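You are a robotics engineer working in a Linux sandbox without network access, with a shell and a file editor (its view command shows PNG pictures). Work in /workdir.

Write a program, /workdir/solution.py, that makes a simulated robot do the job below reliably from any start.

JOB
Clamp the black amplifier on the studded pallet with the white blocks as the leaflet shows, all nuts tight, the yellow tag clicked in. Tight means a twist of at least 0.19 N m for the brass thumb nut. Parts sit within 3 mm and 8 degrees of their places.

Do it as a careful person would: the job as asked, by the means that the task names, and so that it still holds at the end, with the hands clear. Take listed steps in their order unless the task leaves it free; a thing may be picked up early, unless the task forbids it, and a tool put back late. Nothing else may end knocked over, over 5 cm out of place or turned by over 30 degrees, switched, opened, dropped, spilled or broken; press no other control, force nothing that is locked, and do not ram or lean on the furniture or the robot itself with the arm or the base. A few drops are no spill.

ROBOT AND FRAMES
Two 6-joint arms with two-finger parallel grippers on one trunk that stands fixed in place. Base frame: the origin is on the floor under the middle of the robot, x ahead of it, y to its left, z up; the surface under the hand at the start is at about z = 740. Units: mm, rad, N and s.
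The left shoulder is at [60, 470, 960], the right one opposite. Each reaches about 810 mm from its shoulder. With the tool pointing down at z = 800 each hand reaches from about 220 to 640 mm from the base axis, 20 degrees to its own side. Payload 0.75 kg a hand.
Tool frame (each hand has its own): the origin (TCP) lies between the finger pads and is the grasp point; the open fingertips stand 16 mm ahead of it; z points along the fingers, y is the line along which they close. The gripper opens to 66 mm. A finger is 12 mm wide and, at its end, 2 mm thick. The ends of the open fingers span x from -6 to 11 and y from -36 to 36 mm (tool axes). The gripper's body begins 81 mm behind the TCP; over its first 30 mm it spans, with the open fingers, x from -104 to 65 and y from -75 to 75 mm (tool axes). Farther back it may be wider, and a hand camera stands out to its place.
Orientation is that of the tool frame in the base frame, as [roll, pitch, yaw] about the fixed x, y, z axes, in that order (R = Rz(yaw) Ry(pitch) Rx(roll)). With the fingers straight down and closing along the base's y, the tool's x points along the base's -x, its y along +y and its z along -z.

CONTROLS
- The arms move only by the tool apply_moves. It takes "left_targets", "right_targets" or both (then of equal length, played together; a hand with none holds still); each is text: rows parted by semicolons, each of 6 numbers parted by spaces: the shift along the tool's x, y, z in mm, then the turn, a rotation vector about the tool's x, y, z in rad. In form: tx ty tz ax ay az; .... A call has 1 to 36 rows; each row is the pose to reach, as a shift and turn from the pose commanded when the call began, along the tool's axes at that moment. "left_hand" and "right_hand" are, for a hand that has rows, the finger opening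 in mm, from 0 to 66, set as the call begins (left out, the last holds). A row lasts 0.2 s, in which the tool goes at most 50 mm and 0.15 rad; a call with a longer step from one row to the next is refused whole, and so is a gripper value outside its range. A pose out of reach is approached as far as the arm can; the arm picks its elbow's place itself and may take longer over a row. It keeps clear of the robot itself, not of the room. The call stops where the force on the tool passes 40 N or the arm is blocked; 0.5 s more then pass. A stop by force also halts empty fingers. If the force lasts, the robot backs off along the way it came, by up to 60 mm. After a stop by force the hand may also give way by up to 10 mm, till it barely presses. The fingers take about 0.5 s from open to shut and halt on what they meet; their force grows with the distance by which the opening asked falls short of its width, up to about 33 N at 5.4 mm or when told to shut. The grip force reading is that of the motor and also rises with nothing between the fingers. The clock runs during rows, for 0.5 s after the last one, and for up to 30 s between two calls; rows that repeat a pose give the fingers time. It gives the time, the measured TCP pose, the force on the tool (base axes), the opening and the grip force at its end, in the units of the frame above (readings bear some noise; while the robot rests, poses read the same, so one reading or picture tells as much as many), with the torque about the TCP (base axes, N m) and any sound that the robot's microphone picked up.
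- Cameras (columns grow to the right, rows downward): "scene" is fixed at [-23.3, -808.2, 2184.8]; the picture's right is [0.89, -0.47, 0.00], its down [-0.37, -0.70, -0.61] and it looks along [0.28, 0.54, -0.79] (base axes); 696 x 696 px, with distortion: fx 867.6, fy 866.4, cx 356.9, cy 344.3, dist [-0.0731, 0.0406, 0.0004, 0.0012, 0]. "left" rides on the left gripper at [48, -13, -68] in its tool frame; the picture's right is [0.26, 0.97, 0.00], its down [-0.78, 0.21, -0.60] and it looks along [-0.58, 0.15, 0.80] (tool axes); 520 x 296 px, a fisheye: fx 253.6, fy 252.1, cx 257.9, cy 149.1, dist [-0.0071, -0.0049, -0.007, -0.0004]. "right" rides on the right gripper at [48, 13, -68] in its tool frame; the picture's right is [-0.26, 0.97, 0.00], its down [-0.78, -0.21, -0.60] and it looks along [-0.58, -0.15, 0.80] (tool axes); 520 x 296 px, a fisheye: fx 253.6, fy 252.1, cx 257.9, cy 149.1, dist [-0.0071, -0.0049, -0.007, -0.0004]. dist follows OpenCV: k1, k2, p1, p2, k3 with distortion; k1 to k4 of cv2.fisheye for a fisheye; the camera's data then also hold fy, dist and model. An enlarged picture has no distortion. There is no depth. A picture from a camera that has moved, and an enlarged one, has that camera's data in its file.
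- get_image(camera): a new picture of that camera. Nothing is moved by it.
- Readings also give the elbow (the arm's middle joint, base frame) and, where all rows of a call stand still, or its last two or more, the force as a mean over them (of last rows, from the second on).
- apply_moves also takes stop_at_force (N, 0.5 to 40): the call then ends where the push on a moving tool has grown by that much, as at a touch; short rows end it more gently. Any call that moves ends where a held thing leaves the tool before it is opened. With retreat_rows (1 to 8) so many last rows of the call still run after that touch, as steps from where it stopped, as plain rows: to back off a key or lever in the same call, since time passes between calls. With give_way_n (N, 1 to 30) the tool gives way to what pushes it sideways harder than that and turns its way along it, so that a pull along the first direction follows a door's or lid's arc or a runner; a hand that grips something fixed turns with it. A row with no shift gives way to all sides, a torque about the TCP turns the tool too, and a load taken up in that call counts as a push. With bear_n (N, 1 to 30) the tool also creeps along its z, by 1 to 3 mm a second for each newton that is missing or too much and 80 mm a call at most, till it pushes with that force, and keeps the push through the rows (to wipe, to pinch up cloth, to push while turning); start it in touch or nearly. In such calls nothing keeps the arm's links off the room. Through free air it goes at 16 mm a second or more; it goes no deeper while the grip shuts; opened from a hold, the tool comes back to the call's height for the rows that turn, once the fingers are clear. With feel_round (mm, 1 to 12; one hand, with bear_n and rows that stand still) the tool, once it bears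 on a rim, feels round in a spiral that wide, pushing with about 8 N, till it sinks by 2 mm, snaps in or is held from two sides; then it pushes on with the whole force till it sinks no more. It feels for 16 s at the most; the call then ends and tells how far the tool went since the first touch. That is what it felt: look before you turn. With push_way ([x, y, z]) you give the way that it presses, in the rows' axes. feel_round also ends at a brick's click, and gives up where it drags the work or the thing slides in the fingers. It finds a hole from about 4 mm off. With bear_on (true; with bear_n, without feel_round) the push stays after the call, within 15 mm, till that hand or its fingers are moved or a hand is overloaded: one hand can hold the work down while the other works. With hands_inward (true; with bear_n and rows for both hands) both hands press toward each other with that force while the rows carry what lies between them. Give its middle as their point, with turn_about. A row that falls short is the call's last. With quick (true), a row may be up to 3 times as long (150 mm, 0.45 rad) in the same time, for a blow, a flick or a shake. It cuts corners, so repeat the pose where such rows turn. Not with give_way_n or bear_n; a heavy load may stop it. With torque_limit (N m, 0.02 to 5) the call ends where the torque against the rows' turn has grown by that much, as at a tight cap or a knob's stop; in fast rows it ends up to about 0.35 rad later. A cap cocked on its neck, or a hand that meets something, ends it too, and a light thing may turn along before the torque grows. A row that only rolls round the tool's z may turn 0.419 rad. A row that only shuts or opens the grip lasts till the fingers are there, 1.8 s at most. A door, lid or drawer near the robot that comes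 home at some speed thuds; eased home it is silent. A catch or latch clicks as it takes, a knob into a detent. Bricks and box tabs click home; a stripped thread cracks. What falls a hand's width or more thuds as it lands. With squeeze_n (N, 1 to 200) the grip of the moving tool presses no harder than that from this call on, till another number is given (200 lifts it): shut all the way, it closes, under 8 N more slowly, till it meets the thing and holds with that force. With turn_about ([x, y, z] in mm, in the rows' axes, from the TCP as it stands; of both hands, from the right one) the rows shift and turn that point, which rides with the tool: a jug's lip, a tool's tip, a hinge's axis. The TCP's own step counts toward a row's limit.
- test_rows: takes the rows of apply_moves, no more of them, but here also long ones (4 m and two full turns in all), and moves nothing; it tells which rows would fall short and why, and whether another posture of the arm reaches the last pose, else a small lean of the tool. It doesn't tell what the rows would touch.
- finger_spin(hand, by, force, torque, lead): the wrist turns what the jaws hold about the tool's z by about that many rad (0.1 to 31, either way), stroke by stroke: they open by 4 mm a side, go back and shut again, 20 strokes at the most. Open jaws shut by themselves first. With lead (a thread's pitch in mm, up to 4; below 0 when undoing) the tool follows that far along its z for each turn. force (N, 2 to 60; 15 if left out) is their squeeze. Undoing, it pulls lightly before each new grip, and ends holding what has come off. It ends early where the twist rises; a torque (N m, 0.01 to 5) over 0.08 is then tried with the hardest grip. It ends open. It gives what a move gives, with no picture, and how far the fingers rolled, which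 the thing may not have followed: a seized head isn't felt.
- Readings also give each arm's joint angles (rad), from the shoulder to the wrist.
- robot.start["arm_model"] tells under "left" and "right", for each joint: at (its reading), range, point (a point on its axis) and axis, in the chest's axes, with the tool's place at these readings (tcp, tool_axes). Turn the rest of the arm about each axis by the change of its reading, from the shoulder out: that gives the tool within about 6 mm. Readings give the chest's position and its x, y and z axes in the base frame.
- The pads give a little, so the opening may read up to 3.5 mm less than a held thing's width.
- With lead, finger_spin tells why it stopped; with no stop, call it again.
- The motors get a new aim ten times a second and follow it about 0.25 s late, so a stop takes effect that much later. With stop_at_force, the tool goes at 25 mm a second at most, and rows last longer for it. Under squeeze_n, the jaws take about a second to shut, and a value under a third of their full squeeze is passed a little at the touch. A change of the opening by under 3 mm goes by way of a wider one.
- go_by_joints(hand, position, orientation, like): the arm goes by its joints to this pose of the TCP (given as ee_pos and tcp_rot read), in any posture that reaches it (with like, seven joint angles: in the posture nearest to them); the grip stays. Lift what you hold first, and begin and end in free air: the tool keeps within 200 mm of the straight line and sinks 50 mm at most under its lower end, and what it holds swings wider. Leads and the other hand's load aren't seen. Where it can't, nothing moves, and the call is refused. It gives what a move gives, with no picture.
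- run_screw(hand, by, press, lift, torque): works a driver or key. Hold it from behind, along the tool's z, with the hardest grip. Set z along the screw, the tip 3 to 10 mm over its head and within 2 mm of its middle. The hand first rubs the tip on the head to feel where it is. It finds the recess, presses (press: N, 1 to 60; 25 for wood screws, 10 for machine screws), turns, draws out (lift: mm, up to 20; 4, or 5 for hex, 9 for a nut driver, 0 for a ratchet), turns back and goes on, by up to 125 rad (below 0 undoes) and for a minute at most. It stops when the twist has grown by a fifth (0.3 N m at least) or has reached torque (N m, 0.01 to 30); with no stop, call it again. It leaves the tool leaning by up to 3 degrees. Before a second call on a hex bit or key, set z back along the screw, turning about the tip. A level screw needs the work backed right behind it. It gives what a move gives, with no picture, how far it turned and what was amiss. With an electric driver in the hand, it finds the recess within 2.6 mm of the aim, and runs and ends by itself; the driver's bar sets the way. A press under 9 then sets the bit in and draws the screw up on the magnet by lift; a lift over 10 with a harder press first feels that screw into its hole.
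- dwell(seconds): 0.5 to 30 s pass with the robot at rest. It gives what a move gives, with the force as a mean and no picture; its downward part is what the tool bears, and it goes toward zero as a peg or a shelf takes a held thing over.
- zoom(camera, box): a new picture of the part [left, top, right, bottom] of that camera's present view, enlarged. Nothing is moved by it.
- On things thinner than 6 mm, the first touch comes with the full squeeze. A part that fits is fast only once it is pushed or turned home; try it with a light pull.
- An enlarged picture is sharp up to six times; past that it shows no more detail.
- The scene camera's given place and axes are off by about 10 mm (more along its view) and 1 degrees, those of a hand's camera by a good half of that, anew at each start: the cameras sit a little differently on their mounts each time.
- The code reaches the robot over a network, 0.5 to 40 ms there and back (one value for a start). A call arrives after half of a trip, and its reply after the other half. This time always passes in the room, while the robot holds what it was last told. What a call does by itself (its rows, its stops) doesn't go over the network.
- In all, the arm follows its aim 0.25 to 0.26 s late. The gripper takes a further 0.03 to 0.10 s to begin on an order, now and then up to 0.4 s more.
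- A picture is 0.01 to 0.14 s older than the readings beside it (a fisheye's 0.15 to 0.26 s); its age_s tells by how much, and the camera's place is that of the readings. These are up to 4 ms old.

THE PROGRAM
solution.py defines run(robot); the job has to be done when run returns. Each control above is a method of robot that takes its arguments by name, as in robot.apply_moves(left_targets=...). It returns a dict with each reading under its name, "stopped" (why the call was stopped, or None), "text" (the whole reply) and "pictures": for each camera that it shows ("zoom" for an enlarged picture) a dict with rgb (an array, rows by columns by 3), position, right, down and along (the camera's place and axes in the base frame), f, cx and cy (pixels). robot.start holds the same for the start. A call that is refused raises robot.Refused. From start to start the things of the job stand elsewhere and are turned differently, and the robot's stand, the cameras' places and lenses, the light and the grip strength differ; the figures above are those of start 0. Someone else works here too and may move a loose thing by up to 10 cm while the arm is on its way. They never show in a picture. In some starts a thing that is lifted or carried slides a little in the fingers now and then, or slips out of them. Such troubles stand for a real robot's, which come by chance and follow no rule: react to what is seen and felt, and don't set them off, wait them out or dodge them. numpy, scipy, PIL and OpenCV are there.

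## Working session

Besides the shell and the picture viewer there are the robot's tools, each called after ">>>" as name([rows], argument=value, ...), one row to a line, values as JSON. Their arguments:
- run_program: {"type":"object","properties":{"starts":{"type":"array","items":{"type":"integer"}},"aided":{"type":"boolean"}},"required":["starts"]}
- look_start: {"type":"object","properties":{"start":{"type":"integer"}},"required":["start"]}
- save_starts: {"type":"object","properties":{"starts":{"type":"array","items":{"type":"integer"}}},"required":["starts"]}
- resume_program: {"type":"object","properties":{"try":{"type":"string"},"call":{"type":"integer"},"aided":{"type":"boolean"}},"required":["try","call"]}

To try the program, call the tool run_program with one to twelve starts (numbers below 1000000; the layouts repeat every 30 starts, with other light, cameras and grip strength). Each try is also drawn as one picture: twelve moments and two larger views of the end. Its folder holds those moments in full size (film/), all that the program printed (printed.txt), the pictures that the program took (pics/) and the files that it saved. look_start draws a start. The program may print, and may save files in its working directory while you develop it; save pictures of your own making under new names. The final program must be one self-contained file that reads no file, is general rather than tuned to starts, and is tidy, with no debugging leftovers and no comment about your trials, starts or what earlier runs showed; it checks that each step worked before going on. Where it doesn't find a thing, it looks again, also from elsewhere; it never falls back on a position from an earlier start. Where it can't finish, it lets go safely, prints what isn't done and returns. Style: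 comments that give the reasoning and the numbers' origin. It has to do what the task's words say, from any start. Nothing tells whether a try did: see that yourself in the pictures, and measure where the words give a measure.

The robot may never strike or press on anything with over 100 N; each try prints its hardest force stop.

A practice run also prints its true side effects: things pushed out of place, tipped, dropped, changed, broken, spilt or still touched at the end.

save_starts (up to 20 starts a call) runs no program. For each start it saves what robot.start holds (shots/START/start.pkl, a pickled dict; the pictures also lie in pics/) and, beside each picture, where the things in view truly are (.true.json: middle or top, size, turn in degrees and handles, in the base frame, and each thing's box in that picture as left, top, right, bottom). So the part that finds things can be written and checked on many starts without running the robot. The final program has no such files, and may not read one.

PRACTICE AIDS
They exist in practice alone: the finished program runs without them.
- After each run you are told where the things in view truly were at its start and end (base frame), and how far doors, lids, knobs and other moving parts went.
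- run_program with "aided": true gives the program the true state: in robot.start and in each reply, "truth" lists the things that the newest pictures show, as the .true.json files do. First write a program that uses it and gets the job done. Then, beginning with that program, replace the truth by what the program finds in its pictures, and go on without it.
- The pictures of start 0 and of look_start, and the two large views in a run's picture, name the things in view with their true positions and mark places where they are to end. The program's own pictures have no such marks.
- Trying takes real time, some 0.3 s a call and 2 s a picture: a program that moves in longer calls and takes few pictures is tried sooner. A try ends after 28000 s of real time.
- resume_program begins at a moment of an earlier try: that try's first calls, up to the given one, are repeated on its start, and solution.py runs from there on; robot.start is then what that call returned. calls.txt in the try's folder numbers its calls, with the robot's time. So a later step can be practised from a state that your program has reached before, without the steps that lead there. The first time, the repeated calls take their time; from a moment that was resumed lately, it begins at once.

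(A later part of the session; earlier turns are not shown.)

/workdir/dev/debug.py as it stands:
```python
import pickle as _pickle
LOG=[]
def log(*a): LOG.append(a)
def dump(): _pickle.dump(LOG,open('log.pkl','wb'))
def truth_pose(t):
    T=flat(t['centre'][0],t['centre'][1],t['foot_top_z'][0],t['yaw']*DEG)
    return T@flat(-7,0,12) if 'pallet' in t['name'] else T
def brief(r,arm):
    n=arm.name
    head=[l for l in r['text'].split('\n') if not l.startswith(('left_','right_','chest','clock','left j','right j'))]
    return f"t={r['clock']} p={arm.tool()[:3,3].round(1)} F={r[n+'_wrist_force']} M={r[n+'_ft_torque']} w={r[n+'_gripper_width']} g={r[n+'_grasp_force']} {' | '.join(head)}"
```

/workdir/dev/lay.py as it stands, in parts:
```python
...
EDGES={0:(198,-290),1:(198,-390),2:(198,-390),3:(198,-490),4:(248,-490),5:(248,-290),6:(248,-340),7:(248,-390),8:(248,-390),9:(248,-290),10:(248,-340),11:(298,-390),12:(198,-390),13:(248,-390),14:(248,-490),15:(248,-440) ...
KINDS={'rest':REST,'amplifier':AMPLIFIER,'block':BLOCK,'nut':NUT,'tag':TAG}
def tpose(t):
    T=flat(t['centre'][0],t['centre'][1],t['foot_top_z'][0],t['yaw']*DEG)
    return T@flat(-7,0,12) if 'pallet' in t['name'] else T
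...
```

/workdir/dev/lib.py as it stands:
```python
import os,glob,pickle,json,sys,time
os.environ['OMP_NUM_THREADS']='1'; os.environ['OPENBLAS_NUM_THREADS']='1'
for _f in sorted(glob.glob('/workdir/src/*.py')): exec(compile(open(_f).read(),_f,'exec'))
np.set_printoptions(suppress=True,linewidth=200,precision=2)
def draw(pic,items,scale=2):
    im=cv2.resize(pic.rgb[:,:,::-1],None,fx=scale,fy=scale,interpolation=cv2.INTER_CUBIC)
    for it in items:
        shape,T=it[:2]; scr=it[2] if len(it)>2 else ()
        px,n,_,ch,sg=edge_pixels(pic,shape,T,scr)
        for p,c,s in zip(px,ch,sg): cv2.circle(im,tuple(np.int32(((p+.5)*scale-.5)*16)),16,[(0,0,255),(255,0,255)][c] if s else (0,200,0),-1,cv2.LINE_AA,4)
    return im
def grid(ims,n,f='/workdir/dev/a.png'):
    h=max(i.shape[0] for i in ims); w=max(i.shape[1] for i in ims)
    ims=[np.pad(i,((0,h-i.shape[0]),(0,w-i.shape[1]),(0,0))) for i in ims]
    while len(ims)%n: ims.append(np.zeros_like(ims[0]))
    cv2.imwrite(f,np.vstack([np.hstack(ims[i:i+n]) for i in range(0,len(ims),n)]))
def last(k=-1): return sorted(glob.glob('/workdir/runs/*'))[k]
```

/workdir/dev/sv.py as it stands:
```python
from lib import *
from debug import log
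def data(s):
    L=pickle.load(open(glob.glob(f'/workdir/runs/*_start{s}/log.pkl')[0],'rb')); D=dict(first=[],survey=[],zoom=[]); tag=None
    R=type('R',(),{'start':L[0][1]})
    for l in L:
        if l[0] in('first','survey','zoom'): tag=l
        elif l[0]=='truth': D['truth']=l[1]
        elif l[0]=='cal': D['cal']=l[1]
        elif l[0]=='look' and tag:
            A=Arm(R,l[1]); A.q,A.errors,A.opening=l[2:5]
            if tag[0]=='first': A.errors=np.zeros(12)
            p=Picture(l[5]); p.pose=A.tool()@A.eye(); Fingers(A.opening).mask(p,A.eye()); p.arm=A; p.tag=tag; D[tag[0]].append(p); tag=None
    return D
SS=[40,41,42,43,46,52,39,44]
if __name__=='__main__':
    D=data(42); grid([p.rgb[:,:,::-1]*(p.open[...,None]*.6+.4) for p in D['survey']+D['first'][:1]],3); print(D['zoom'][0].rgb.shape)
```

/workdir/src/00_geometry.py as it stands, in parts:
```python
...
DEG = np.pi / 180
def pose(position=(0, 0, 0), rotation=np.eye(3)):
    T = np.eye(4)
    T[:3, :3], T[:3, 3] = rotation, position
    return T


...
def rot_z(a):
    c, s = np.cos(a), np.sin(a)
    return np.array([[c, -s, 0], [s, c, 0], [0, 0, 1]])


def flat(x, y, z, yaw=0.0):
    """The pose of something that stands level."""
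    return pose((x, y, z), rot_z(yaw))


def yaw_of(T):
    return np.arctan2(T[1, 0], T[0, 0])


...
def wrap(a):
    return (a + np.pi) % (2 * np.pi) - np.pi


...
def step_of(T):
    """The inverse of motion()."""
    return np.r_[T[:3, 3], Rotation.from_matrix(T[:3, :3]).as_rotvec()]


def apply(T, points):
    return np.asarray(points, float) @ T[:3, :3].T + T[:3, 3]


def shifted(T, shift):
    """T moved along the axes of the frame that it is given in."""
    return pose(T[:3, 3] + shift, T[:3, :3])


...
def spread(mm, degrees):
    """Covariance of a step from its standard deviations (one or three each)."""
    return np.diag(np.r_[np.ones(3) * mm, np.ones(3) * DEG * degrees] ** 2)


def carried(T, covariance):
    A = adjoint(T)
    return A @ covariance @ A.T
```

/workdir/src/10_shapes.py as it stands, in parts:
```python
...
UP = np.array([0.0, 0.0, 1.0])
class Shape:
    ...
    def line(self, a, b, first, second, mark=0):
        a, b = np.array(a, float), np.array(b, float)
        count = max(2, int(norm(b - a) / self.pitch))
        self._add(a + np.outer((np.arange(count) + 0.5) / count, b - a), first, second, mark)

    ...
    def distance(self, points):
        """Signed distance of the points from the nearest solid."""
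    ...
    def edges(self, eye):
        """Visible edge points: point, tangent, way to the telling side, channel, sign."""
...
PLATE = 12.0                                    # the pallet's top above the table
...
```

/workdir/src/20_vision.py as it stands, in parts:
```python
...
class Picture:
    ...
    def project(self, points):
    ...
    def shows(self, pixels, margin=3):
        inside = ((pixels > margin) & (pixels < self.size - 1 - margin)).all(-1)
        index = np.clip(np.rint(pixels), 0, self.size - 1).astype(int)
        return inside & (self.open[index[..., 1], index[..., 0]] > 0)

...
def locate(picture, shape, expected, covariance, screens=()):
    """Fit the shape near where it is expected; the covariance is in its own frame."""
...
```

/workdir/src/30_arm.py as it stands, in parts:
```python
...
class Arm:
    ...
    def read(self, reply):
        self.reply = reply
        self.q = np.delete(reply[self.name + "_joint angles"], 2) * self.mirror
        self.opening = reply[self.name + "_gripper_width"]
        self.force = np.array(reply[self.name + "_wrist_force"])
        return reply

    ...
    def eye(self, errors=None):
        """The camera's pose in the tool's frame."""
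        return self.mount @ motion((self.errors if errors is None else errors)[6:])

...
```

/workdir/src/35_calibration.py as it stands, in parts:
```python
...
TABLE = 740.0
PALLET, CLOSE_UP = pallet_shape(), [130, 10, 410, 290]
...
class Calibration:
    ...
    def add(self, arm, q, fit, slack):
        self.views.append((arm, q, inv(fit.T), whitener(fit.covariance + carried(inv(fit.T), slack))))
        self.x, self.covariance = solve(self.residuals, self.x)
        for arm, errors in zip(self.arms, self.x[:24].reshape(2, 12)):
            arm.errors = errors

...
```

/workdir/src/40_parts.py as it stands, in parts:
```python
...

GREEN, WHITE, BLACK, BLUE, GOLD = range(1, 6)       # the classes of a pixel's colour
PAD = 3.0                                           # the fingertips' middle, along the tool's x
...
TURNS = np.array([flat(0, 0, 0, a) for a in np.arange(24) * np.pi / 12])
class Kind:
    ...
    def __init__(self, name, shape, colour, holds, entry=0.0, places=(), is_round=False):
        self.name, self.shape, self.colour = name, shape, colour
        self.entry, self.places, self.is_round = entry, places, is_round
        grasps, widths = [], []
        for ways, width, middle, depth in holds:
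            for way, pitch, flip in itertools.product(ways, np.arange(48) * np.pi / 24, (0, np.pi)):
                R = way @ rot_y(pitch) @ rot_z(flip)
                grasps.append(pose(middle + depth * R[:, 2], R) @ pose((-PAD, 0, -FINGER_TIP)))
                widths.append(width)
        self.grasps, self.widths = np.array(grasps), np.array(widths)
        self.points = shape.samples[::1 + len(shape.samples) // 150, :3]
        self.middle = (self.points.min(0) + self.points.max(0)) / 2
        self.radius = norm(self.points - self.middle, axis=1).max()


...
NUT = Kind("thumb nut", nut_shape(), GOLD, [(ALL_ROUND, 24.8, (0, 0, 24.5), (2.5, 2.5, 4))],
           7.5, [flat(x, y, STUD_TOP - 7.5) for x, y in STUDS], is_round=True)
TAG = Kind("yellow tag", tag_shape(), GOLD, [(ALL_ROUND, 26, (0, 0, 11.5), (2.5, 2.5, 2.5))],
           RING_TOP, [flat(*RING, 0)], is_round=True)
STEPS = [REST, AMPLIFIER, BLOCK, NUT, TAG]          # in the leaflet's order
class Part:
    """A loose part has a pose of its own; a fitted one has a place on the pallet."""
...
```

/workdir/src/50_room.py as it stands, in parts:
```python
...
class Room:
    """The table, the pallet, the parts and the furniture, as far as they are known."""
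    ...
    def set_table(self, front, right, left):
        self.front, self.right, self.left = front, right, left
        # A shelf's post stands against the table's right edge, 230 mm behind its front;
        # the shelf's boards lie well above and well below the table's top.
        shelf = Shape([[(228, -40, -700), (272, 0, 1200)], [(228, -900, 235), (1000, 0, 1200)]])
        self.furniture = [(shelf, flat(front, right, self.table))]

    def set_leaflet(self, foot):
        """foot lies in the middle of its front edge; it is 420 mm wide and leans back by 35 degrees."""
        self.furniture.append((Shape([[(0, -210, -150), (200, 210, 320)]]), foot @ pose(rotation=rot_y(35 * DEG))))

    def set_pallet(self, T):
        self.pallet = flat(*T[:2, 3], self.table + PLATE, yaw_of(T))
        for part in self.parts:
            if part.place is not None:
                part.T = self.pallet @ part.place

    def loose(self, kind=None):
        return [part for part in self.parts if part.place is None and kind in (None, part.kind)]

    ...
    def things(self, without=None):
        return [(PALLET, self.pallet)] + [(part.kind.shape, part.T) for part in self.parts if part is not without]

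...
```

```bash
cd /workdir/dev; cat > ../src/60_finding.py <<'E'
# ---------------------------------------------------------------------------
# Finding things by their colour on the green table, then by their edges.
# ---------------------------------------------------------------------------

GOOD_FIT = 0.62         # share of matched edges: over 0.7 where the thing is, under 0.4 elsewhere
CELL, CORNER, CELLS = 3.0, np.array([130.0, -600.0]), (260, 400)    # a grid over all that the arms reach
GRID = CORNER + CELL * np.moveaxis(np.indices(CELLS), 0, -1)


def from_above(picture, image, height):
    """An image of the picture's size on the grid, as if all it shows lay at this height."""
    points = apply(inv(picture.pose), np.dstack([GRID, np.full(CELLS, height)]))
    pixels = picture.project(points).astype(np.float32)
    pixels[~picture.shows(pixels) | (points[..., 2] < 0)] = -9
    return cv2.remap(image, pixels, None, cv2.INTER_NEAREST)


def table_colour(picture):
    """The table's colour for this camera: that of the least red third of the grey and green in front."""
    ahead = (abs(GRID[..., 0] - 450) < 200) & (abs(GRID[..., 1]) < 350)
    found = from_above(picture, picture.rgb, TABLE)[ahead] + 4.0
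    found = found[(found[:, 1] > 45) & (abs(found[:, 2] / found[:, 1] - 1) < 0.3)]
    red = found[:, 0] / found[:, 1]
    return np.median(found[red <= np.percentile(red, 10) + 0.06], axis=0)


def colours(picture):
    """Each pixel's class, or 0 where the room isn't seen. Beside the table, white has
    1.36 times as much red for its green, a rest twice the blue, and brass under half."""
    r, g, b = ((cv2.GaussianBlur(picture.rgb.astype(np.float32), (0, 0), 0.7) + 4) / picture.green).transpose(2, 0, 1)
    classes = np.select([(b > 1.4 * g) & (b > 0.35), (b < 0.68 * g) & (r > 1.15 * g), g < 0.45, r < 1.17 * g, g > 1.05],
                        [BLUE, GOLD, BLACK, GREEN, WHITE], GREY)
    return classes.astype(np.uint8) * picture.open


def best_matches(image, inside, around, yaws, allowed):
    """For each yaw the best (score, x, y, yaw) of a box on the grid: the image is to be
    high in the box inside and low in the rest of the box around (x0, x1, y0, y1)."""
    reach = int(norm(np.abs(around).reshape(2, 2).max(1)) / CELL)
    offsets = CELL * (np.moveaxis(np.indices((2 * reach + 1,) * 2), 0, -1) - reach)
    found = []
    for yaw in yaws:
        x, y = np.moveaxis(offsets @ rot_z(yaw)[:2, :2], -1, 0)
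        core, whole = ((x > x0) & (x < x1) & (y > y0) & (y < y1) for x0, x1, y0, y1 in (inside, around))
        rim = whole & ~core
        score = cv2.filter2D(image, -1, core / core.sum() - rim / rim.sum(), borderType=cv2.BORDER_CONSTANT)
        best = np.where(allowed, score, -9).argmax()
        found.append((score.flat[best], *GRID.reshape(-1, 2)[best], yaw))
    return sorted(found, reverse=True)


def find_pallet(picture, screens=()):
    """The pallet's fit, or None: a white square on green, then the quarter turn that suits its marks."""
    classes = from_above(picture, colours(picture), TABLE + PLATE)
    image = (classes == WHITE) - 1.0 * (classes == GREEN)
    allowed = (abs(GRID[..., 0] - 450) < 220) & (abs(GRID[..., 1]) < 300)
    _, x, y, yaw = best_matches(image, (-135, 135) * 2, (-170, 170) * 2, np.arange(0, 90, 5) * DEG, allowed)[0]
    expected = inv(picture.pose) @ flat(x, y, TABLE + PLATE, yaw)
    for doubt in (spread((12, 12, 20), (3, 3, 4)), spread((8, 8, 10), (2, 2, 2))):
        fits = [locate(picture, PALLET, expected @ flat(0, 0, 0, turn), doubt, screens)
                for turn in np.arange(4) * np.pi / 2]
        best = max(fits, key=lambda fit: fit.share)
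        expected = best.T
    return best if best.share > GOOD_FIT and best.matched > 80 else None


def map_furniture(room, pictures):
    """The table's edges and the leaflet's foot, from where the pictures show green."""
    maps = np.array([from_above(picture, colours(picture), room.table) for picture in pictures])
    green = (maps == GREEN).sum(0) > 0.4 * (maps > 0).sum(0)
    _, labels, sizes, _ = cv2.connectedComponentsWithStats(green.astype(np.uint8))
    table = labels == 1 + sizes[1:, cv2.CC_STAT_AREA].argmax()
    x, y = GRID[table.sum(1) > 50, 0, 0], GRID[0, table.sum(0) > 50, 1]
    room.set_table(x.min(), y.min(), y.max())
    image = ((maps == WHITE).any(0) & ~green) - 1.0 * green
    image[PALLET.distance(apply(inv(room.pallet), np.dstack([GRID, np.full(CELLS, room.table + 5)]))) < 10] = -1
    allowed = (abs(GRID[..., 0] - 700) < 150) & (abs(GRID[..., 1]) < 300)
    _, x, y, yaw = best_matches(image, (0, 40, -212, 212), (-30, 40, -250, 250), np.arange(-20, 21) * DEG, allowed)[0]
    room.set_leaflet(flat(x, y, room.table, yaw))


def silhouette(picture, points, T):
    """The convex outline in the picture of points that are given in the frame T."""
    seen = apply(inv(picture.pose) @ T, points)
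    seen[:, 2] = np.maximum(seen[:, 2], 5)
    return cv2.convexHull(picture.project(seen).astype(np.float32))


def painted(picture, outline, margin=0):
    mask = cv2.fillConvexPoly(np.zeros_like(picture.open), np.rint(outline).astype(np.int32), 1)
    return cv2.dilate(mask, np.ones((2 * margin + 1,) * 2, np.uint8)) > 0


def middle_of(outline):
    m = cv2.moments(outline)
    return np.array([m["m10"], m["m01"]]) / max(m["m00"], 1e-6)


def at_height(picture, pixels, height):
    rays = picture.rays(pixels) @ picture.pose[:3, :3].T
    return picture.pose[:3, 3] + rays * ((height - picture.pose[2, 3]) / np.minimum(rays[..., 2:], -0.05))


def strange_patches(room, picture):
    """(colour, outline) of each whole patch on the table that no known thing explains."""
    classes = colours(picture)
    ground = at_height(picture, np.dstack(np.meshgrid(*map(np.arange, picture.size))), room.table)
    scale = int(1 + 3 * picture.focal[0] / (picture.pose[2, 3] - room.table))       # about 3 mm, in pixels
    covers = [(kind, painted(picture, silhouette(picture, points, T), scale)) for kind, points, T in
              [(None, PALLET.samples[:, :3], room.pallet)] + [(p.kind, p.kind.points, p.T) for p in room.parts]]
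    blind = cv2.dilate(1 - picture.open, np.ones((5, 5), np.uint8), borderValue=1) > 0
    found = []
    for colour in (BLACK, BLUE, GOLD, WHITE):
        mask = classes == colour
        for kind, cover in covers:
            if colour in (WHITE, BLACK) or kind and kind.colour == colour:
                mask &= ~cover
        mask = cv2.morphologyEx(mask.astype(np.uint8), cv2.MORPH_OPEN, np.ones((scale // 3 + 1,) * 2, np.uint8))
        count, labels, sizes, _ = cv2.connectedComponentsWithStats(mask)
        for label in np.nonzero(sizes[1:, cv2.CC_STAT_AREA] > 25)[0] + 1:
            patch = labels == label
            outline = cv2.convexHull(np.argwhere(patch)[:, ::-1].astype(np.float32))
            place = np.median(ground[patch], axis=0)
            area = cv2.contourArea(at_height(picture, outline, room.table + 10)[..., :2].astype(np.float32))
            least = min(kind.radius for kind in STEPS if kind.colour == colour) ** 2
            if (room.on_table(place) and not blind[patch].any() and 0.8 * least < area < 7 * least
                    and norm(place - picture.pose[:3, 3]) < 750):
                found.append((colour, outline))
    return found


def fit_in_room(room, picture, shape, T, covariance, hidden_by):
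    """locate() with poses in the base frame."""
    back = inv(picture.pose)
    fit = locate(picture, shape, back @ T, covariance, [(other, back @ place) for other, place in hidden_by])
    fit.T = picture.pose @ fit.T
    return fit


def identify(room, picture, colour, outline):
    """The part that a patch shows, or None: the poses whose outlines suit best are tried by their edges."""
    guesses, area = [], cv2.contourArea(outline)
    for kind in (kind for kind in STEPS if kind.colour == colour):
        for stance in kind.stances:
            ranked = []
            for turn in TURNS[:1] if kind.is_round and abs(stance[2, 2]) > 0.9 else TURNS:
                seen = at_height(picture, middle_of(outline), room.table + 15)
                T = shifted(turn @ stance, (*seen[:2], room.ground(seen)))
                for _ in range(2):
                    own = middle_of(silhouette(picture, kind.points, T))
                    T = shifted(T, seen - at_height(picture, own, seen[2]))
                own = silhouette(picture, kind.points, T)
                common = cv2.intersectConvexConvex(own, outline)[0]
                ranked.append((common / (area + cv2.contourArea(own) - common), kind, T))
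            guesses += sorted(ranked, key=lambda guess: -guess[0])[:5]
    best = (0, None, None)
    for overlap, kind, T in sorted(guesses, key=lambda guess: -guess[0])[:10]:
        if overlap > 0.55:
            doubt = carried(pose(rotation=T[:3, :3].T), spread((2, 2, 1.5), (0.5, 0.5, 6)))
            fit = fit_in_room(room, picture, kind.shape, T, doubt, room.things())
            log("guess", kind.name, overlap, fit.share, fit.visible)
            if fit.share > GOOD_FIT and fit.matched > 25:
                best = max(best, (fit.share, kind, fit.T), key=lambda entry: entry[0])
    return best[1] and Part(best[1], room.laid(best[1], best[2]))
E
python - <<'E'
s=open('../src/40_parts.py').read()
s=s.replace("GREEN, WHITE, BLACK, BLUE, GOLD = range(1, 6)       #","GREEN, WHITE, BLACK, BLUE, GOLD, GREY = range(1, 7) #")
s=s.replace("        self.grasps, self.widths = np.array(grasps), np.array(widths)\n","        self.grasps, self.widths = np.array(grasps), np.array(widths)\n        self.stances = [np.eye(4)]\n")
open('../src/40_parts.py','w').write(s)
s=open('../src/50_room.py').read()
s=s.replace('''    def loose(self''','''    def on_table(self, point):
        return (point[0] > self.front and self.right < point[1] < self.left
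                and self.furniture[-1][0].distance(apply(inv(self.furniture[-1][1]), point + 30 * UP)) > 0)

    def ground(self, point):
        """The height at which a loose thing lies at this place."""
        return self.table + PLATE * (PALLET.distance(apply(inv(self.pallet), (*point[:2], self.table + 5))) < 0)

    def laid(self, kind, T):
        """T, made to lie level in the nearest of the kind's stances."""
        stance = max(kind.stances, key=lambda stance: stance[2, :3] @ T[2, :3])
        level = T @ inv(stance)
        return flat(*level[:3, 3], yaw_of(level)) @ stance

    def loose(self''')
open('../src/50_room.py','w').write(s)
E
cat > t20.py <<'E'
from sv import *
from lay import tpose,EDGES,KINDS
import debug
def prep(s):
    D=data(s); gr={}
    for p in D['first']: gr.setdefault(p.arm.name,table_colour(p))
    for k in('first','survey','zoom'):
        for p in D[k]: p.green=gr[p.arm.name]
    D['P']=[tpose(t) for t in D['truth'] if 'pallet' in t['name'] and t['centre'][2]>750][0]
    room=Room([D['survey'][0].arm,D['survey'][-1].arm]); room.set_pallet(flat(*D['cal'][24:])); map_furniture(room,D['survey']); D['room']=room
    return D
if __name__=='__main__':
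  PAL=np.array([[60,0,60],[60,140,40],[255,255,255],[0,0,0],[255,80,0],[0,200,255],[128,128,128]],np.uint8); ims=[]
  for s in SS:
    D=prep(s); room=D['room']; o=''
    for p in D['first'][::2]:
        t0=time.time(); f=find_pallet(p)
        o+=' None' if f is None else f" {f.matched}/{f.visible} {(step_of(inv(D['P'])@p.pose@f.T)/[1,1,1,DEG,DEG,DEG]).round().tolist()} {time.time()-t0:.1f}s"
    F=room.furniture[1][1]
    print(s,o,EDGES[s%30],room.front,room.right,room.left,F[:2,3],round(yaw_of(F)/DEG))
    M=np.array([from_above(p,colours(p),740) for p in D['survey']]); votes=np.array([(M==c).sum(0) for c in range(7)]).astype(float); votes[0]=.1
    im=PAL[votes.argmax(0)].copy(); a,b=((apply(F,[(0,-210,0),(0,210,0)])[:,:2]-CORNER)/3).astype(int); cv2.line(im,a[::-1].tolist(),b[::-1].tolist(),(0,0,255)); ims.append(im[::-1,::-1])
  grid(ims,4)
E
python t20.py
```

```text
40  510/563 [-5.0, -20.0, -12.0, -4.0, 0.0, 0.0] 0.9s 491/580 [31.0, -21.0, -6.0, -2.0, -2.0, 1.0] 0.9s (248, -340) 256.0 -339.0 438.0 [709.  -9.] 1
41  472/554 [27.0, -15.0, 1.0, -1.0, -3.0, -3.0] 1.2s 405/525 [-20.0, -23.0, -2.0, -2.0, 2.0, 2.0] 1.3s (298, -390) 295.0 -390.0 390.0 [727.  78.] 3
42  348/454 [3.0, -7.0, 5.0, -2.0, 0.0, -0.0] 1.2s 484/513 [7.0, -6.0, 1.0, 0.0, -1.0, -2.0] 1.1s (198, -390) 193.0 -387.0 384.0 [652.  -3.] -1
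43  341/472 [6.0, -32.0, 2.0, -4.0, -2.0, 0.0] 1.2s 373/514 [4.0, 16.0, 8.0, 1.0, -1.0, 0.0] 1.3s (248, -390) 244.0 -390.0 387.0 [700. -99.] 0
46  359/478 [-5.0, 6.0, 13.0, 0.0, -1.0, 2.0] 1.4s 451/526 [7.0, 18.0, 11.0, 2.0, -0.0, -2.0] 1.3s (248, -340) 244.0 -339.0 438.0 [703. 105.] -6
52  436/494 [6.0, -9.0, 2.0, -0.0, 0.0, -0.0] 1.4s 486/553 [-24.0, 17.0, -6.0, -0.0, 1.0, -5.0] 1.3s (248, -340) 247.0 -339.0 435.0 [712. -69.] 6
39  376/467 [-5.0, -5.0, -1.0, -1.0, 0.0, -0.0] 1.0s 523/580 [-15.0, -19.0, 11.0, -2.0, 2.0, -0.0] 1.4s (248, -290) 247.0 -294.0 483.0 [697.  39.] 1
44  520/580 [12.0, 2.0, -2.0, 3.0, 1.0, -3.0] 1.2s 492/529 [10.0, 9.0, 8.0, 1.0, 1.0, -3.0] 1.4s (248, -490) 244.0 -492.0 288.0 [ 709. -180.] -5
```

View /workdir/dev/a.png

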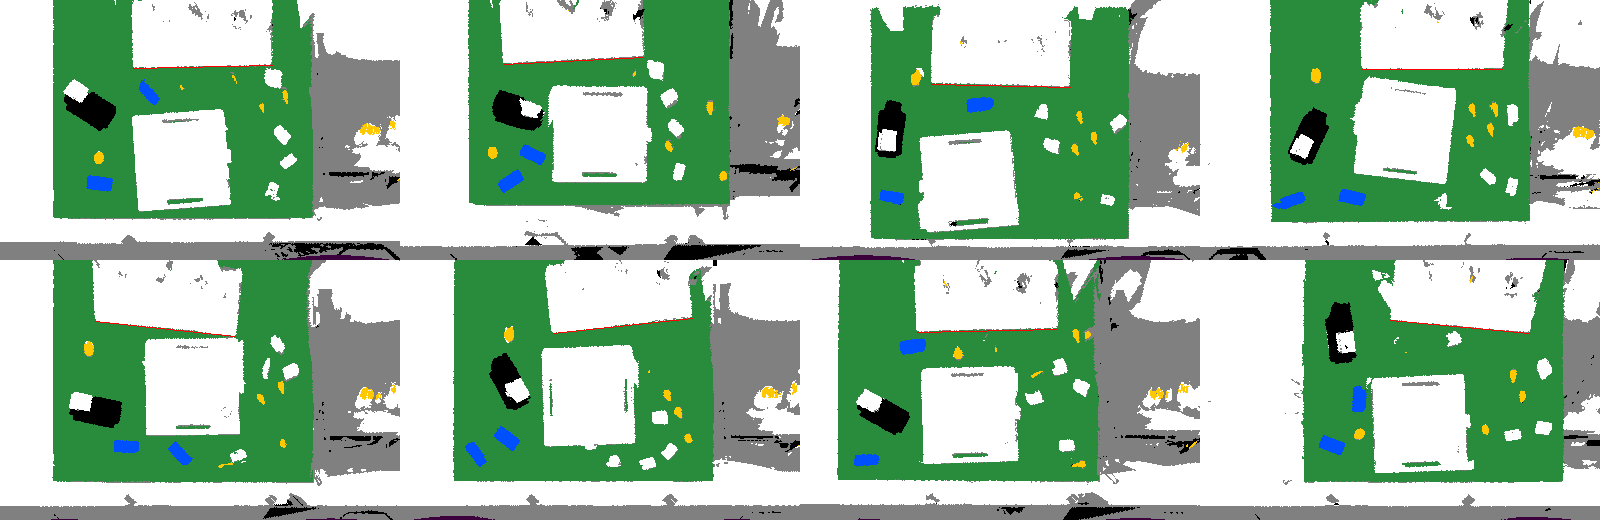

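```bash
cd /workdir/dev; cat > t21.py <<'E'
from t20 import *
def judge(D,part):
    off=D['cal'][24:27]-D['P'][:3,3]
    t=min([t for t in D['truth'] if max(t['size'])<200],key=lambda t:norm(np.array(t['centre'][:2])-part.T[:2,3]))
    k=[KINDS[k] for k in KINDS if k in t['name']][0]; d=norm(part.T[:2,3]-off[:2]-t['centre'][:2]); a=0 if k.is_round else abs(wrap(yaw_of(part.T)-t['yaw']*DEG))/DEG
    return k is part.kind and d<12 and a<12, f"{part.kind.name}/{k.name} d{d:.0f} a{a:.0f}",d,a,tuple(t['centre'])
if __name__=='__main__':
 for s in SS:
  D=prep(s); room=D['room']
  for key in ('zoom','survey'):
    t0=time.time(); n=0; res=[]; none=[]; found=set()
    for i,p in enumerate(D[key]):
        for c,o in strange_patches(room,p):
            debug.LOG.clear(); part=identify(room,p,c,o)
            if part: 
                r=judge(D,part); res.append(r)
                if r[0]: found.add(r[4])
            else: none.append((i,c,round(max([l[2] for l in debug.LOG]+[0]),2),round(float(max([l[3] for l in debug.LOG]+[0])),2)))
    print(s,key,len(D[key]),f'{time.time()-t0:.0f}s found',len(found),'ok',sum(r[0] for r in res),'maxd',round(max(r[2] for r in res if r[0])),'bad',[r[1] for r in res if not r[0]],'none',none if key=='zoom' else len(none))
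E
python t21.py
```

```text
Traceback (most recent call last):
  File "/workdir/dev/t21.py", line 14, in <module>
    debug.LOG.clear(); part=identify(room,p,c,o)
                            ~~~~~~~~^^^^^^^^^^^^
  File "/workdir/src/60_finding.py", line 161, in identify
    log("guess", kind.name, overlap, fit.share, fit.visible)
    ^^^
NameError: name 'log' is not defined
```

```bash
cd /workdir/dev; sed -i 's/^for _f in sorted/from debug import log\nfor _f in sorted/' lib.py; python t21.py
```

```text
40 zoom 11 9s found 11 ok 15 maxd 8 bad [] none [(1, 2, 0.7, 0.57)]
40 survey 8 16s found 10 ok 38 maxd 11 bad ['white block/amplifier d60 a180', 'white block/amplifier d53 a180', 'thumb nut/yellow tag d21 a0', 'white block/white block d12 a9'] none 9
41 zoom 10 8s found 11 ok 11 maxd 5 bad [] none [(3, 5, 0, 0.0), (3, 2, 0.7, 0.59)]
41 survey 8 11s found 11 ok 36 maxd 7 bad ['white block/white block d4 a175', 'white block/white block d4 a176', 'white block/amplifier d44 a10'] none 3
42 zoom 11 7s found 12 ok 12 maxd 6 bad [] none [(1, 2, 0.63, 0.41)]
42 survey 8 11s found 11 ok 33 maxd 8 bad ['thumb nut/yellow tag d15 a0', 'thumb nut/yellow tag d17 a0', 'thumb nut/yellow tag d12 a0'] none 6
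43 zoom 11 6s found 10 ok 11 maxd 4 bad [] none [(2, 2, 0.6, 0.5)]
43 survey 8 12s found 12 ok 40 maxd 6 bad ['thumb nut/yellow tag d21 a0', 'thumb nut/yellow tag d17 a0'] none 5
46 zoom 12 9s found 12 ok 18 maxd 4 bad [] none [(2, 2, 0.61, 0.51)]
46 survey 8 12s found 11 ok 41 maxd 7 bad ['thumb nut/yellow tag d18 a0', 'thumb nut/yellow tag d17 a0', 'thumb nut/yellow tag d18 a0', 'thumb nut/yellow tag d16 a0', 'white block/amplifier d44 a180', 'amplifier/amplifier d12 a1'] none 8
52 zoom 11 7s found 12 ok 14 maxd 4 bad [] none [(4, 2, 0.63, 0.49)]
52 survey 8 9s found 11 ok 30 maxd 5 bad ['thumb nut/yellow tag d17 a0', 'thumb nut/yellow tag d20 a0', 'thumb nut/yellow tag d18 a0', 'white block/white block d1 a179'] none 7
39 zoom 10 6s found 9 ok 11 maxd 5 bad [] none [(0, 2, 0.62, 0.53), (6, 5, 0.94, 0.59)]
39 survey 8 11s found 11 ok 28 maxd 6 bad ['thumb nut/yellow tag d18 a0', 'thumb nut/yellow tag d15 a0', 'thumb nut/yellow tag d18 a0', 'thumb nut/yellow tag d21 a0'] none 13
44 zoom 10 5s found 10 ok 10 maxd 3 bad [] none []
44 survey 8 10s found 12 ok 40 maxd 4 bad ['thumb nut/yellow tag d14 a0'] none 4
```

```bash
cd /workdir/dev; cat > t22.py <<'E'
from t21 import *
ims=[]; st={}
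for s in SS:
  D=prep(s); room=D['room']
  for key in ('zoom','survey'):
    for i,p in enumerate(D[key]):
        for c,o in strange_patches(room,p):
            if c!=GOLD: continue
            g=at_height(p,middle_of(o),755); t=min(D['truth'],key=lambda t:norm(np.array(t['centre'][:2])-g[:2])); k=TAG if 'tag' in t['name'] else NUT
            v=(p.rgb[painted(p,o)&(colours(p)==GOLD)]+4.)/p.green
            st.setdefault((key,k.name),[]).append((np.percentile(v[:,2]/v[:,1],25),np.percentile(v[:,1],75)))
            if key=='zoom':
                off=D['cal'][24:27]-D['P'][:3,3]; T=flat(*(t['centre'][:2]+off[:2]),room.table)
                f=fit_in_room(room,p,k.shape,T,spread(3,.5),[]); st.setdefault(('share',k.name),[]).append((f.share,f.visible))
                if f.share<.8 and len(ims)<12:
                    m=middle_of(o).astype(int).clip(110,410); im=draw(p,[(k.shape,inv(p.pose)@f.T)],1)[m[1]-110:m[1]+110,m[0]-110:m[0]+110].copy(); cv2.putText(im,f'{s} {f.share:.2f}',(3,15),0,.5,(255,255,255)); ims.append(im)
for k,v in st.items(): print(k,len(v),np.percentile(v,[0,10,50,90,100],axis=0).T.round(2).tolist())
grid(ims,6)
E
python t22.py
```

```text
('zoom', 'yellow tag') 9 [[0.18, 0.19, 0.2, 0.25, 0.25], [1.17, 1.31, 1.37, 1.58, 1.61]]
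('share', 'yellow tag') 9 [[0.77, 0.78, 0.93, 0.98, 0.98], [149.0, 149.0, 150.0, 150.2, 151.0]]
('zoom', 'thumb nut') 36 [[0.42, 0.43, 0.45, 0.47, 0.59], [0.33, 0.73, 0.88, 1.01, 1.11]]
('share', 'thumb nut') 36 [[0.14, 0.65, 0.74, 0.81, 0.84], [86.0, 100.5, 113.0, 117.0, 119.0]]
('survey', 'yellow tag') 31 [[0.25, 0.26, 0.29, 0.31, 0.36], [1.27, 1.32, 1.48, 1.63, 1.86]]
('survey', 'thumb nut') 121 [[0.4, 0.44, 0.48, 0.5, 0.51], [0.51, 0.74, 0.98, 1.13, 1.37]]
```

View /workdir/dev/a.png

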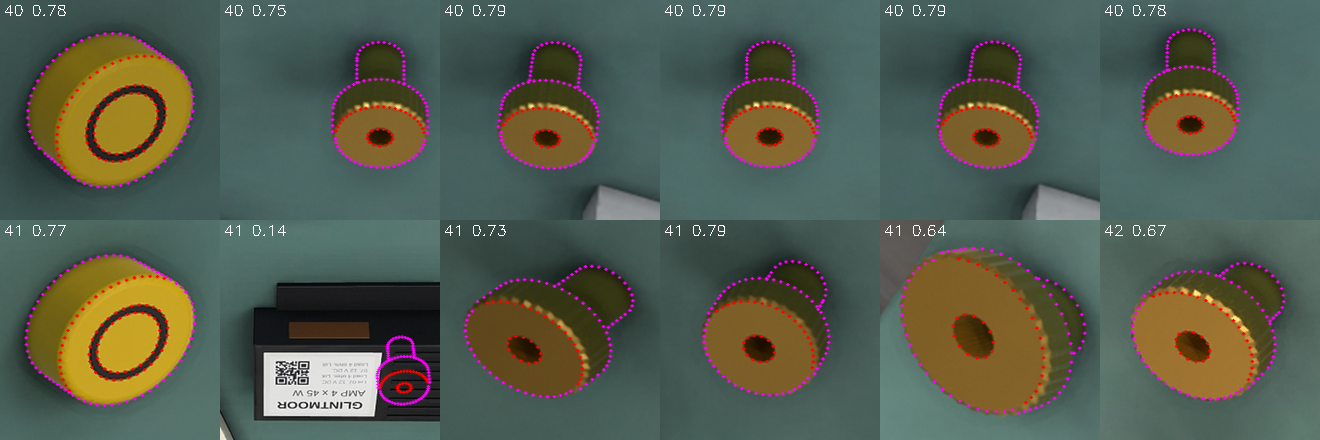

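```bash
cd /workdir/dev; cat e4.py | head -60; for d in ../runs/01[4-6]*; do echo $d; grep -n -i "stroke\|seat\|Mz\|M=" $d/printed.txt | cut -c1-170 | tail -12; done
```

```text
def run(robot):
  try:
    L,R=Arm(robot,'left'),Arm(robot,'right')
    R.errors=np.array([0.00879, -0.0028, 0.00452, -0.00178, -0.02443, 0.01421, 0.7334, 3.06588, 6.75729, 0.00493, 0.00913, -0.00941])
    P=flat(399.5,29,752.6,-1.569); placed=[(SH['amplifier'],flat(0,0,9,0))]; A=R; A.set_aim()
    p=apply(P,(*STUDS[1],36)); T=pointing(p,np.pi/2*0)
    A.go(lifted(T,45),opening=20); A.settle(lifted(T,35)); A.go(T,step=6); A.grip(0); A.go(shifted(T,(-32,-32,0)),step=5); A.go(A.tool()); A.grip(20); A.go(lifted(A.tool(),90),rest=4,opening=30)
    P=fit_world(A.look(),PALLET,shifted(P,(-25,-25,0)),spread((8,8,1),(.3,.3,2)),[(s,P@t) for s,t in placed],'pallet'); P=flat(*P[:3,3],yaw_of(P))
    kind='nut'; local=flat(*STUDS[0],17.6); T=flat(437,-248,740); G,g=choose(A,kind,T,P@local); local=inv(P)@g
    H=pick(A,kind,T,G); H,Ps,goal=hover(A,kind,H,P,local,14.4,placed); h=14.4; print(A.radius(goal[:3,3]),H[:3,3])
    A.go(lifted(goal,h+3),step=4); A.settle(lifted(goal,h+3),.6); print('  above',mm(A,lifted(goal,h+3)))
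    for d in (2,5,8,11): print('  down',d,brief(A.go(lifted(goal,h-d),step=2,rest=2),A),mm(A,goal))
    if A.miss(goal)[2]<-h+3:
        r=A.play([A.aim]*3,bear_n=6,feel_round=3); print('  feel',brief(r,A),mm(A,goal))
    def nut():
        z=A.look(CLOSE_UP); back=inv(z.pose); f=locate(z,SH['nut'],back@pose(np.r_[goal[:2,3],A.tool()[2,3]-36.5]),spread((2,2,2),(.5,.5,.01))); log('fit','nut',f.T,f.matched,f.visible,None); N=z.pose@f.T
        return (inv(Ps)@N)[:3,3].round(1).tolist(),f.matched,f.visible
    def roll(to,**kw):
        n=int(abs(to-A.aim[5])/.4)+1
        return A.play([np.r_[A.aim[:5],a] for a in np.linspace(A.aim[5],to,n+1)[1:]],**kw)
    print(nut())
    print('first',brief(roll(2.6,torque_limit=.15),A),mm(A,goal))
    for i in range(12):
        A.grip(36); n=nut(); A.set_aim(); roll(-2.6)
        T=A.tool(); T=pointing(np.r_[(Ps@local)[:2,3],Ps[2,3]+n[0][2]+36.5],A.heading(T[:3,3]),0,-2.6); A.settle(T,.8,2); A.grip(0)
        r=roll(2.6,torque_limit=.15); print(i,n,brief(r,A)[:330],A.q[5].round(2))
        if r['stopped']: break
    for i in range(8):
        r=A.play([A.aim+[0,0,0,0,0,.03]]*2); print(r['right_ft_torque'],(A.aim[5]-A.q[5]).round(3),A.q[5].round(3),r['stopped'])
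        if r['right_ft_torque'][2]>.4: break
    A.grip(36); print(nut())
  finally: dump()
../runs/014_start24
../runs/015_start24
3:  grip t=356.7 p=[ 442.  -244.2  776.4] F=[2.5, 2.2, -0.2] M=[-0.03, 0.05, -0.02] w=23.6 g=26.4 
9:  down 2 t=374.6 p=[448.   -8.6 819.7] F=[5.1, 5.3, 1.1] M=[-0.09, 0.05, 0.08] w=23.7 g=26.4  [-0.6, -0.1, -14.2, -0.3, 0.2, -0.0]
10:  down 5 t=376.1 p=[447.7  -7.5 820.3] F=[-3.7, -5.4, 2.9] M=[0.09, -0.03, 0.07] w=23.7 g=26.3  [-0.3, -1.2, -14.8, -0.3, 0.3, -0.1]
11:  down 8 t=378.1 p=[447.6  -7.6 820. ] F=[2.8, 2.8, 10.3] M=[-0.27, 0.14, 0.01] w=23.7 g=26.0  [-0.2, -1.1, -14.6, -0.6, 0.5, -0.1]
12:t=380.8 p=[446.1  -9.1 809.8] F=[3.7, 5.0, -0.6] M=[-0.03, 0.0, -0.03] w=40.6 g=0.0 
14:spin t=450.7 p=[443.9 -16.3 803.6] F=[6.0, 6.4, 4.0] M=[-0.01, 0.18, 0.08] w=66.2 g=0.1 fingers rolled: 5.76 | strokes: 5 [3.5, 7.6, 1.9, -0.7, -1.2, -82.8] 3.06
16:spin t=476.4 p=[439.5 -20.9 786.4] F=[-1.2, -0.6, 0.0] M=[-0.09, -0.04, 0.05] w=19.1 g=15.0 fingers rolled: 0.052 | strokes: 3 | stopped: the arm has no room for the s
18:spin t=500.9 p=[439.5 -22.4 786.7] F=[6.1, 6.8, 2.7] M=[-0.02, 0.07, 0.09] w=18.9 g=15.1 fingers rolled: 0.262 | strokes: 3 | stopped: the arm has no room for the stro
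20:spin t=531.1 p=[440.6 -28.9 788.4] F=[4.3, 5.7, 3.3] M=[-0.02, 0.05, 0.14] w=19.5 g=13.9 fingers rolled: 0.995 | strokes: 3 | stopped: the arm has no room for the stro
22:spin t=590.9 p=[443.1 -28.4 794.8] F=[5.0, 4.2, -0.9] M=[0.0, 0.03, 0.07] w=66.1 g=0.1 fingers rolled: 1.239 | strokes: 3 [4.3, 19.7, 10.6, -0.2, -1.5, -82.1] 3.06
24:spin t=617.0 p=[434.3 -25.3 787.2] F=[3.1, 3.7, -0.1] M=[-0.09, 0.03, 0.08] w=19.0 g=15.0 fingers rolled: 0.07 | strokes: 3 | stopped: the arm has no room for the stro
../runs/016_start24
11:  down 2 t=384.8 p=[423.8 -40.3 820.4] F=[-5.3, -6.4, 1.6] M=[0.02, -0.05, 0.03] w=23.2 g=26.3  [0.1, -0.3, -14.4, -0.0, 0.0, -0.1]
12:  down 5 t=386.3 p=[423.9 -40.5 815. ] F=[-0.1, -1.1, 1.0] M=[0.07, -0.05, 0.05] w=23.2 g=25.9  [0.0, -0.2, -9.0, -0.1, 0.2, -0.1]
13:  down 8 t=387.6 p=[423.6 -40.6 813.9] F=[-3.9, -3.9, -0.1] M=[0.0, -0.02, 0.02] w=23.2 g=26.2  [0.3, -0.1, -7.8, -0.1, 0.0, -0.1]
14:  down 11 t=389.2 p=[424.1 -39.4 813. ] F=[-0.4, 0.1, 7.6] M=[-0.2, 0.13, 0.04] w=23.2 g=25.7  [-0.1, -1.2, -7.0, -0.4, 0.2, -0.0]
16:first t=391.3 p=[424.  -40.1 813. ] F=[-4.9, -5.0, 4.1] M=[-0.2, 0.0, 0.06] w=23.1 g=26.1  [-0.0, -0.5, -7.0, -0.3, -0.5, 146.2]
17:0 ([41.8, 49.1, 24.3], 69, 94) t=403.8 p=[421.9 -42.9 809.9] F=[2.0, 1.5, -0.6] M=[0.1, 0.11, 0.1] w=23.2 g=25.6  2.59
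18:1 ([43.5, 47.9, 22.9], 64, 95) t=416.8 p=[423.8 -36.5 811.4] F=[3.3, 4.9, 3.9] M=[-0.09, 0.07, 0.03] w=23.4 g=25.6  2.58
19:2 ([42.2, 49.5, 22.0], 70, 96) t=430.6 p=[421.6 -43.8 808. ] F=[-2.2, -2.4, -0.2] M=[0.09, -0.01, 0.1] w=23.4 g=26.2  2.58
20:3 ([43.7, 46.9, 21.1], 67, 95) t=443.2 p=[422.6 -40.6 808.3] F=[1.1, 1.4, 4.0] M=[-0.02, 0.16, 0.1] w=23.3 g=25.8  2.58
21:4 ([43.5, 47.4, 20.2], 65, 96) t=455.7 p=[422.7 -39.  807.4] F=[1.2, 0.8, -1.0] M=[-0.14, 0.03, 0.08] w=23.1 g=26.0  2.58
22:5 ([43.8, 47.7, 19.7], 68, 96) t=467.2 p=[421.7 -41.1 806.3] F=[1.3, 0.9, 0.7] M=[0.1, 0.15, 0.07] w=24.1 g=26.2  2.58
23:6 ([43.2, 46.7, 17.9], 64, 95) t=480.0 p=[417.8 -34.4 805.7] F=[0.0, 1.2, 3.6] M=[-0.01, -0.1, -0.17] w=20.7 g=26.0 stopped in row 13 (right hand): the torque grew by 
```

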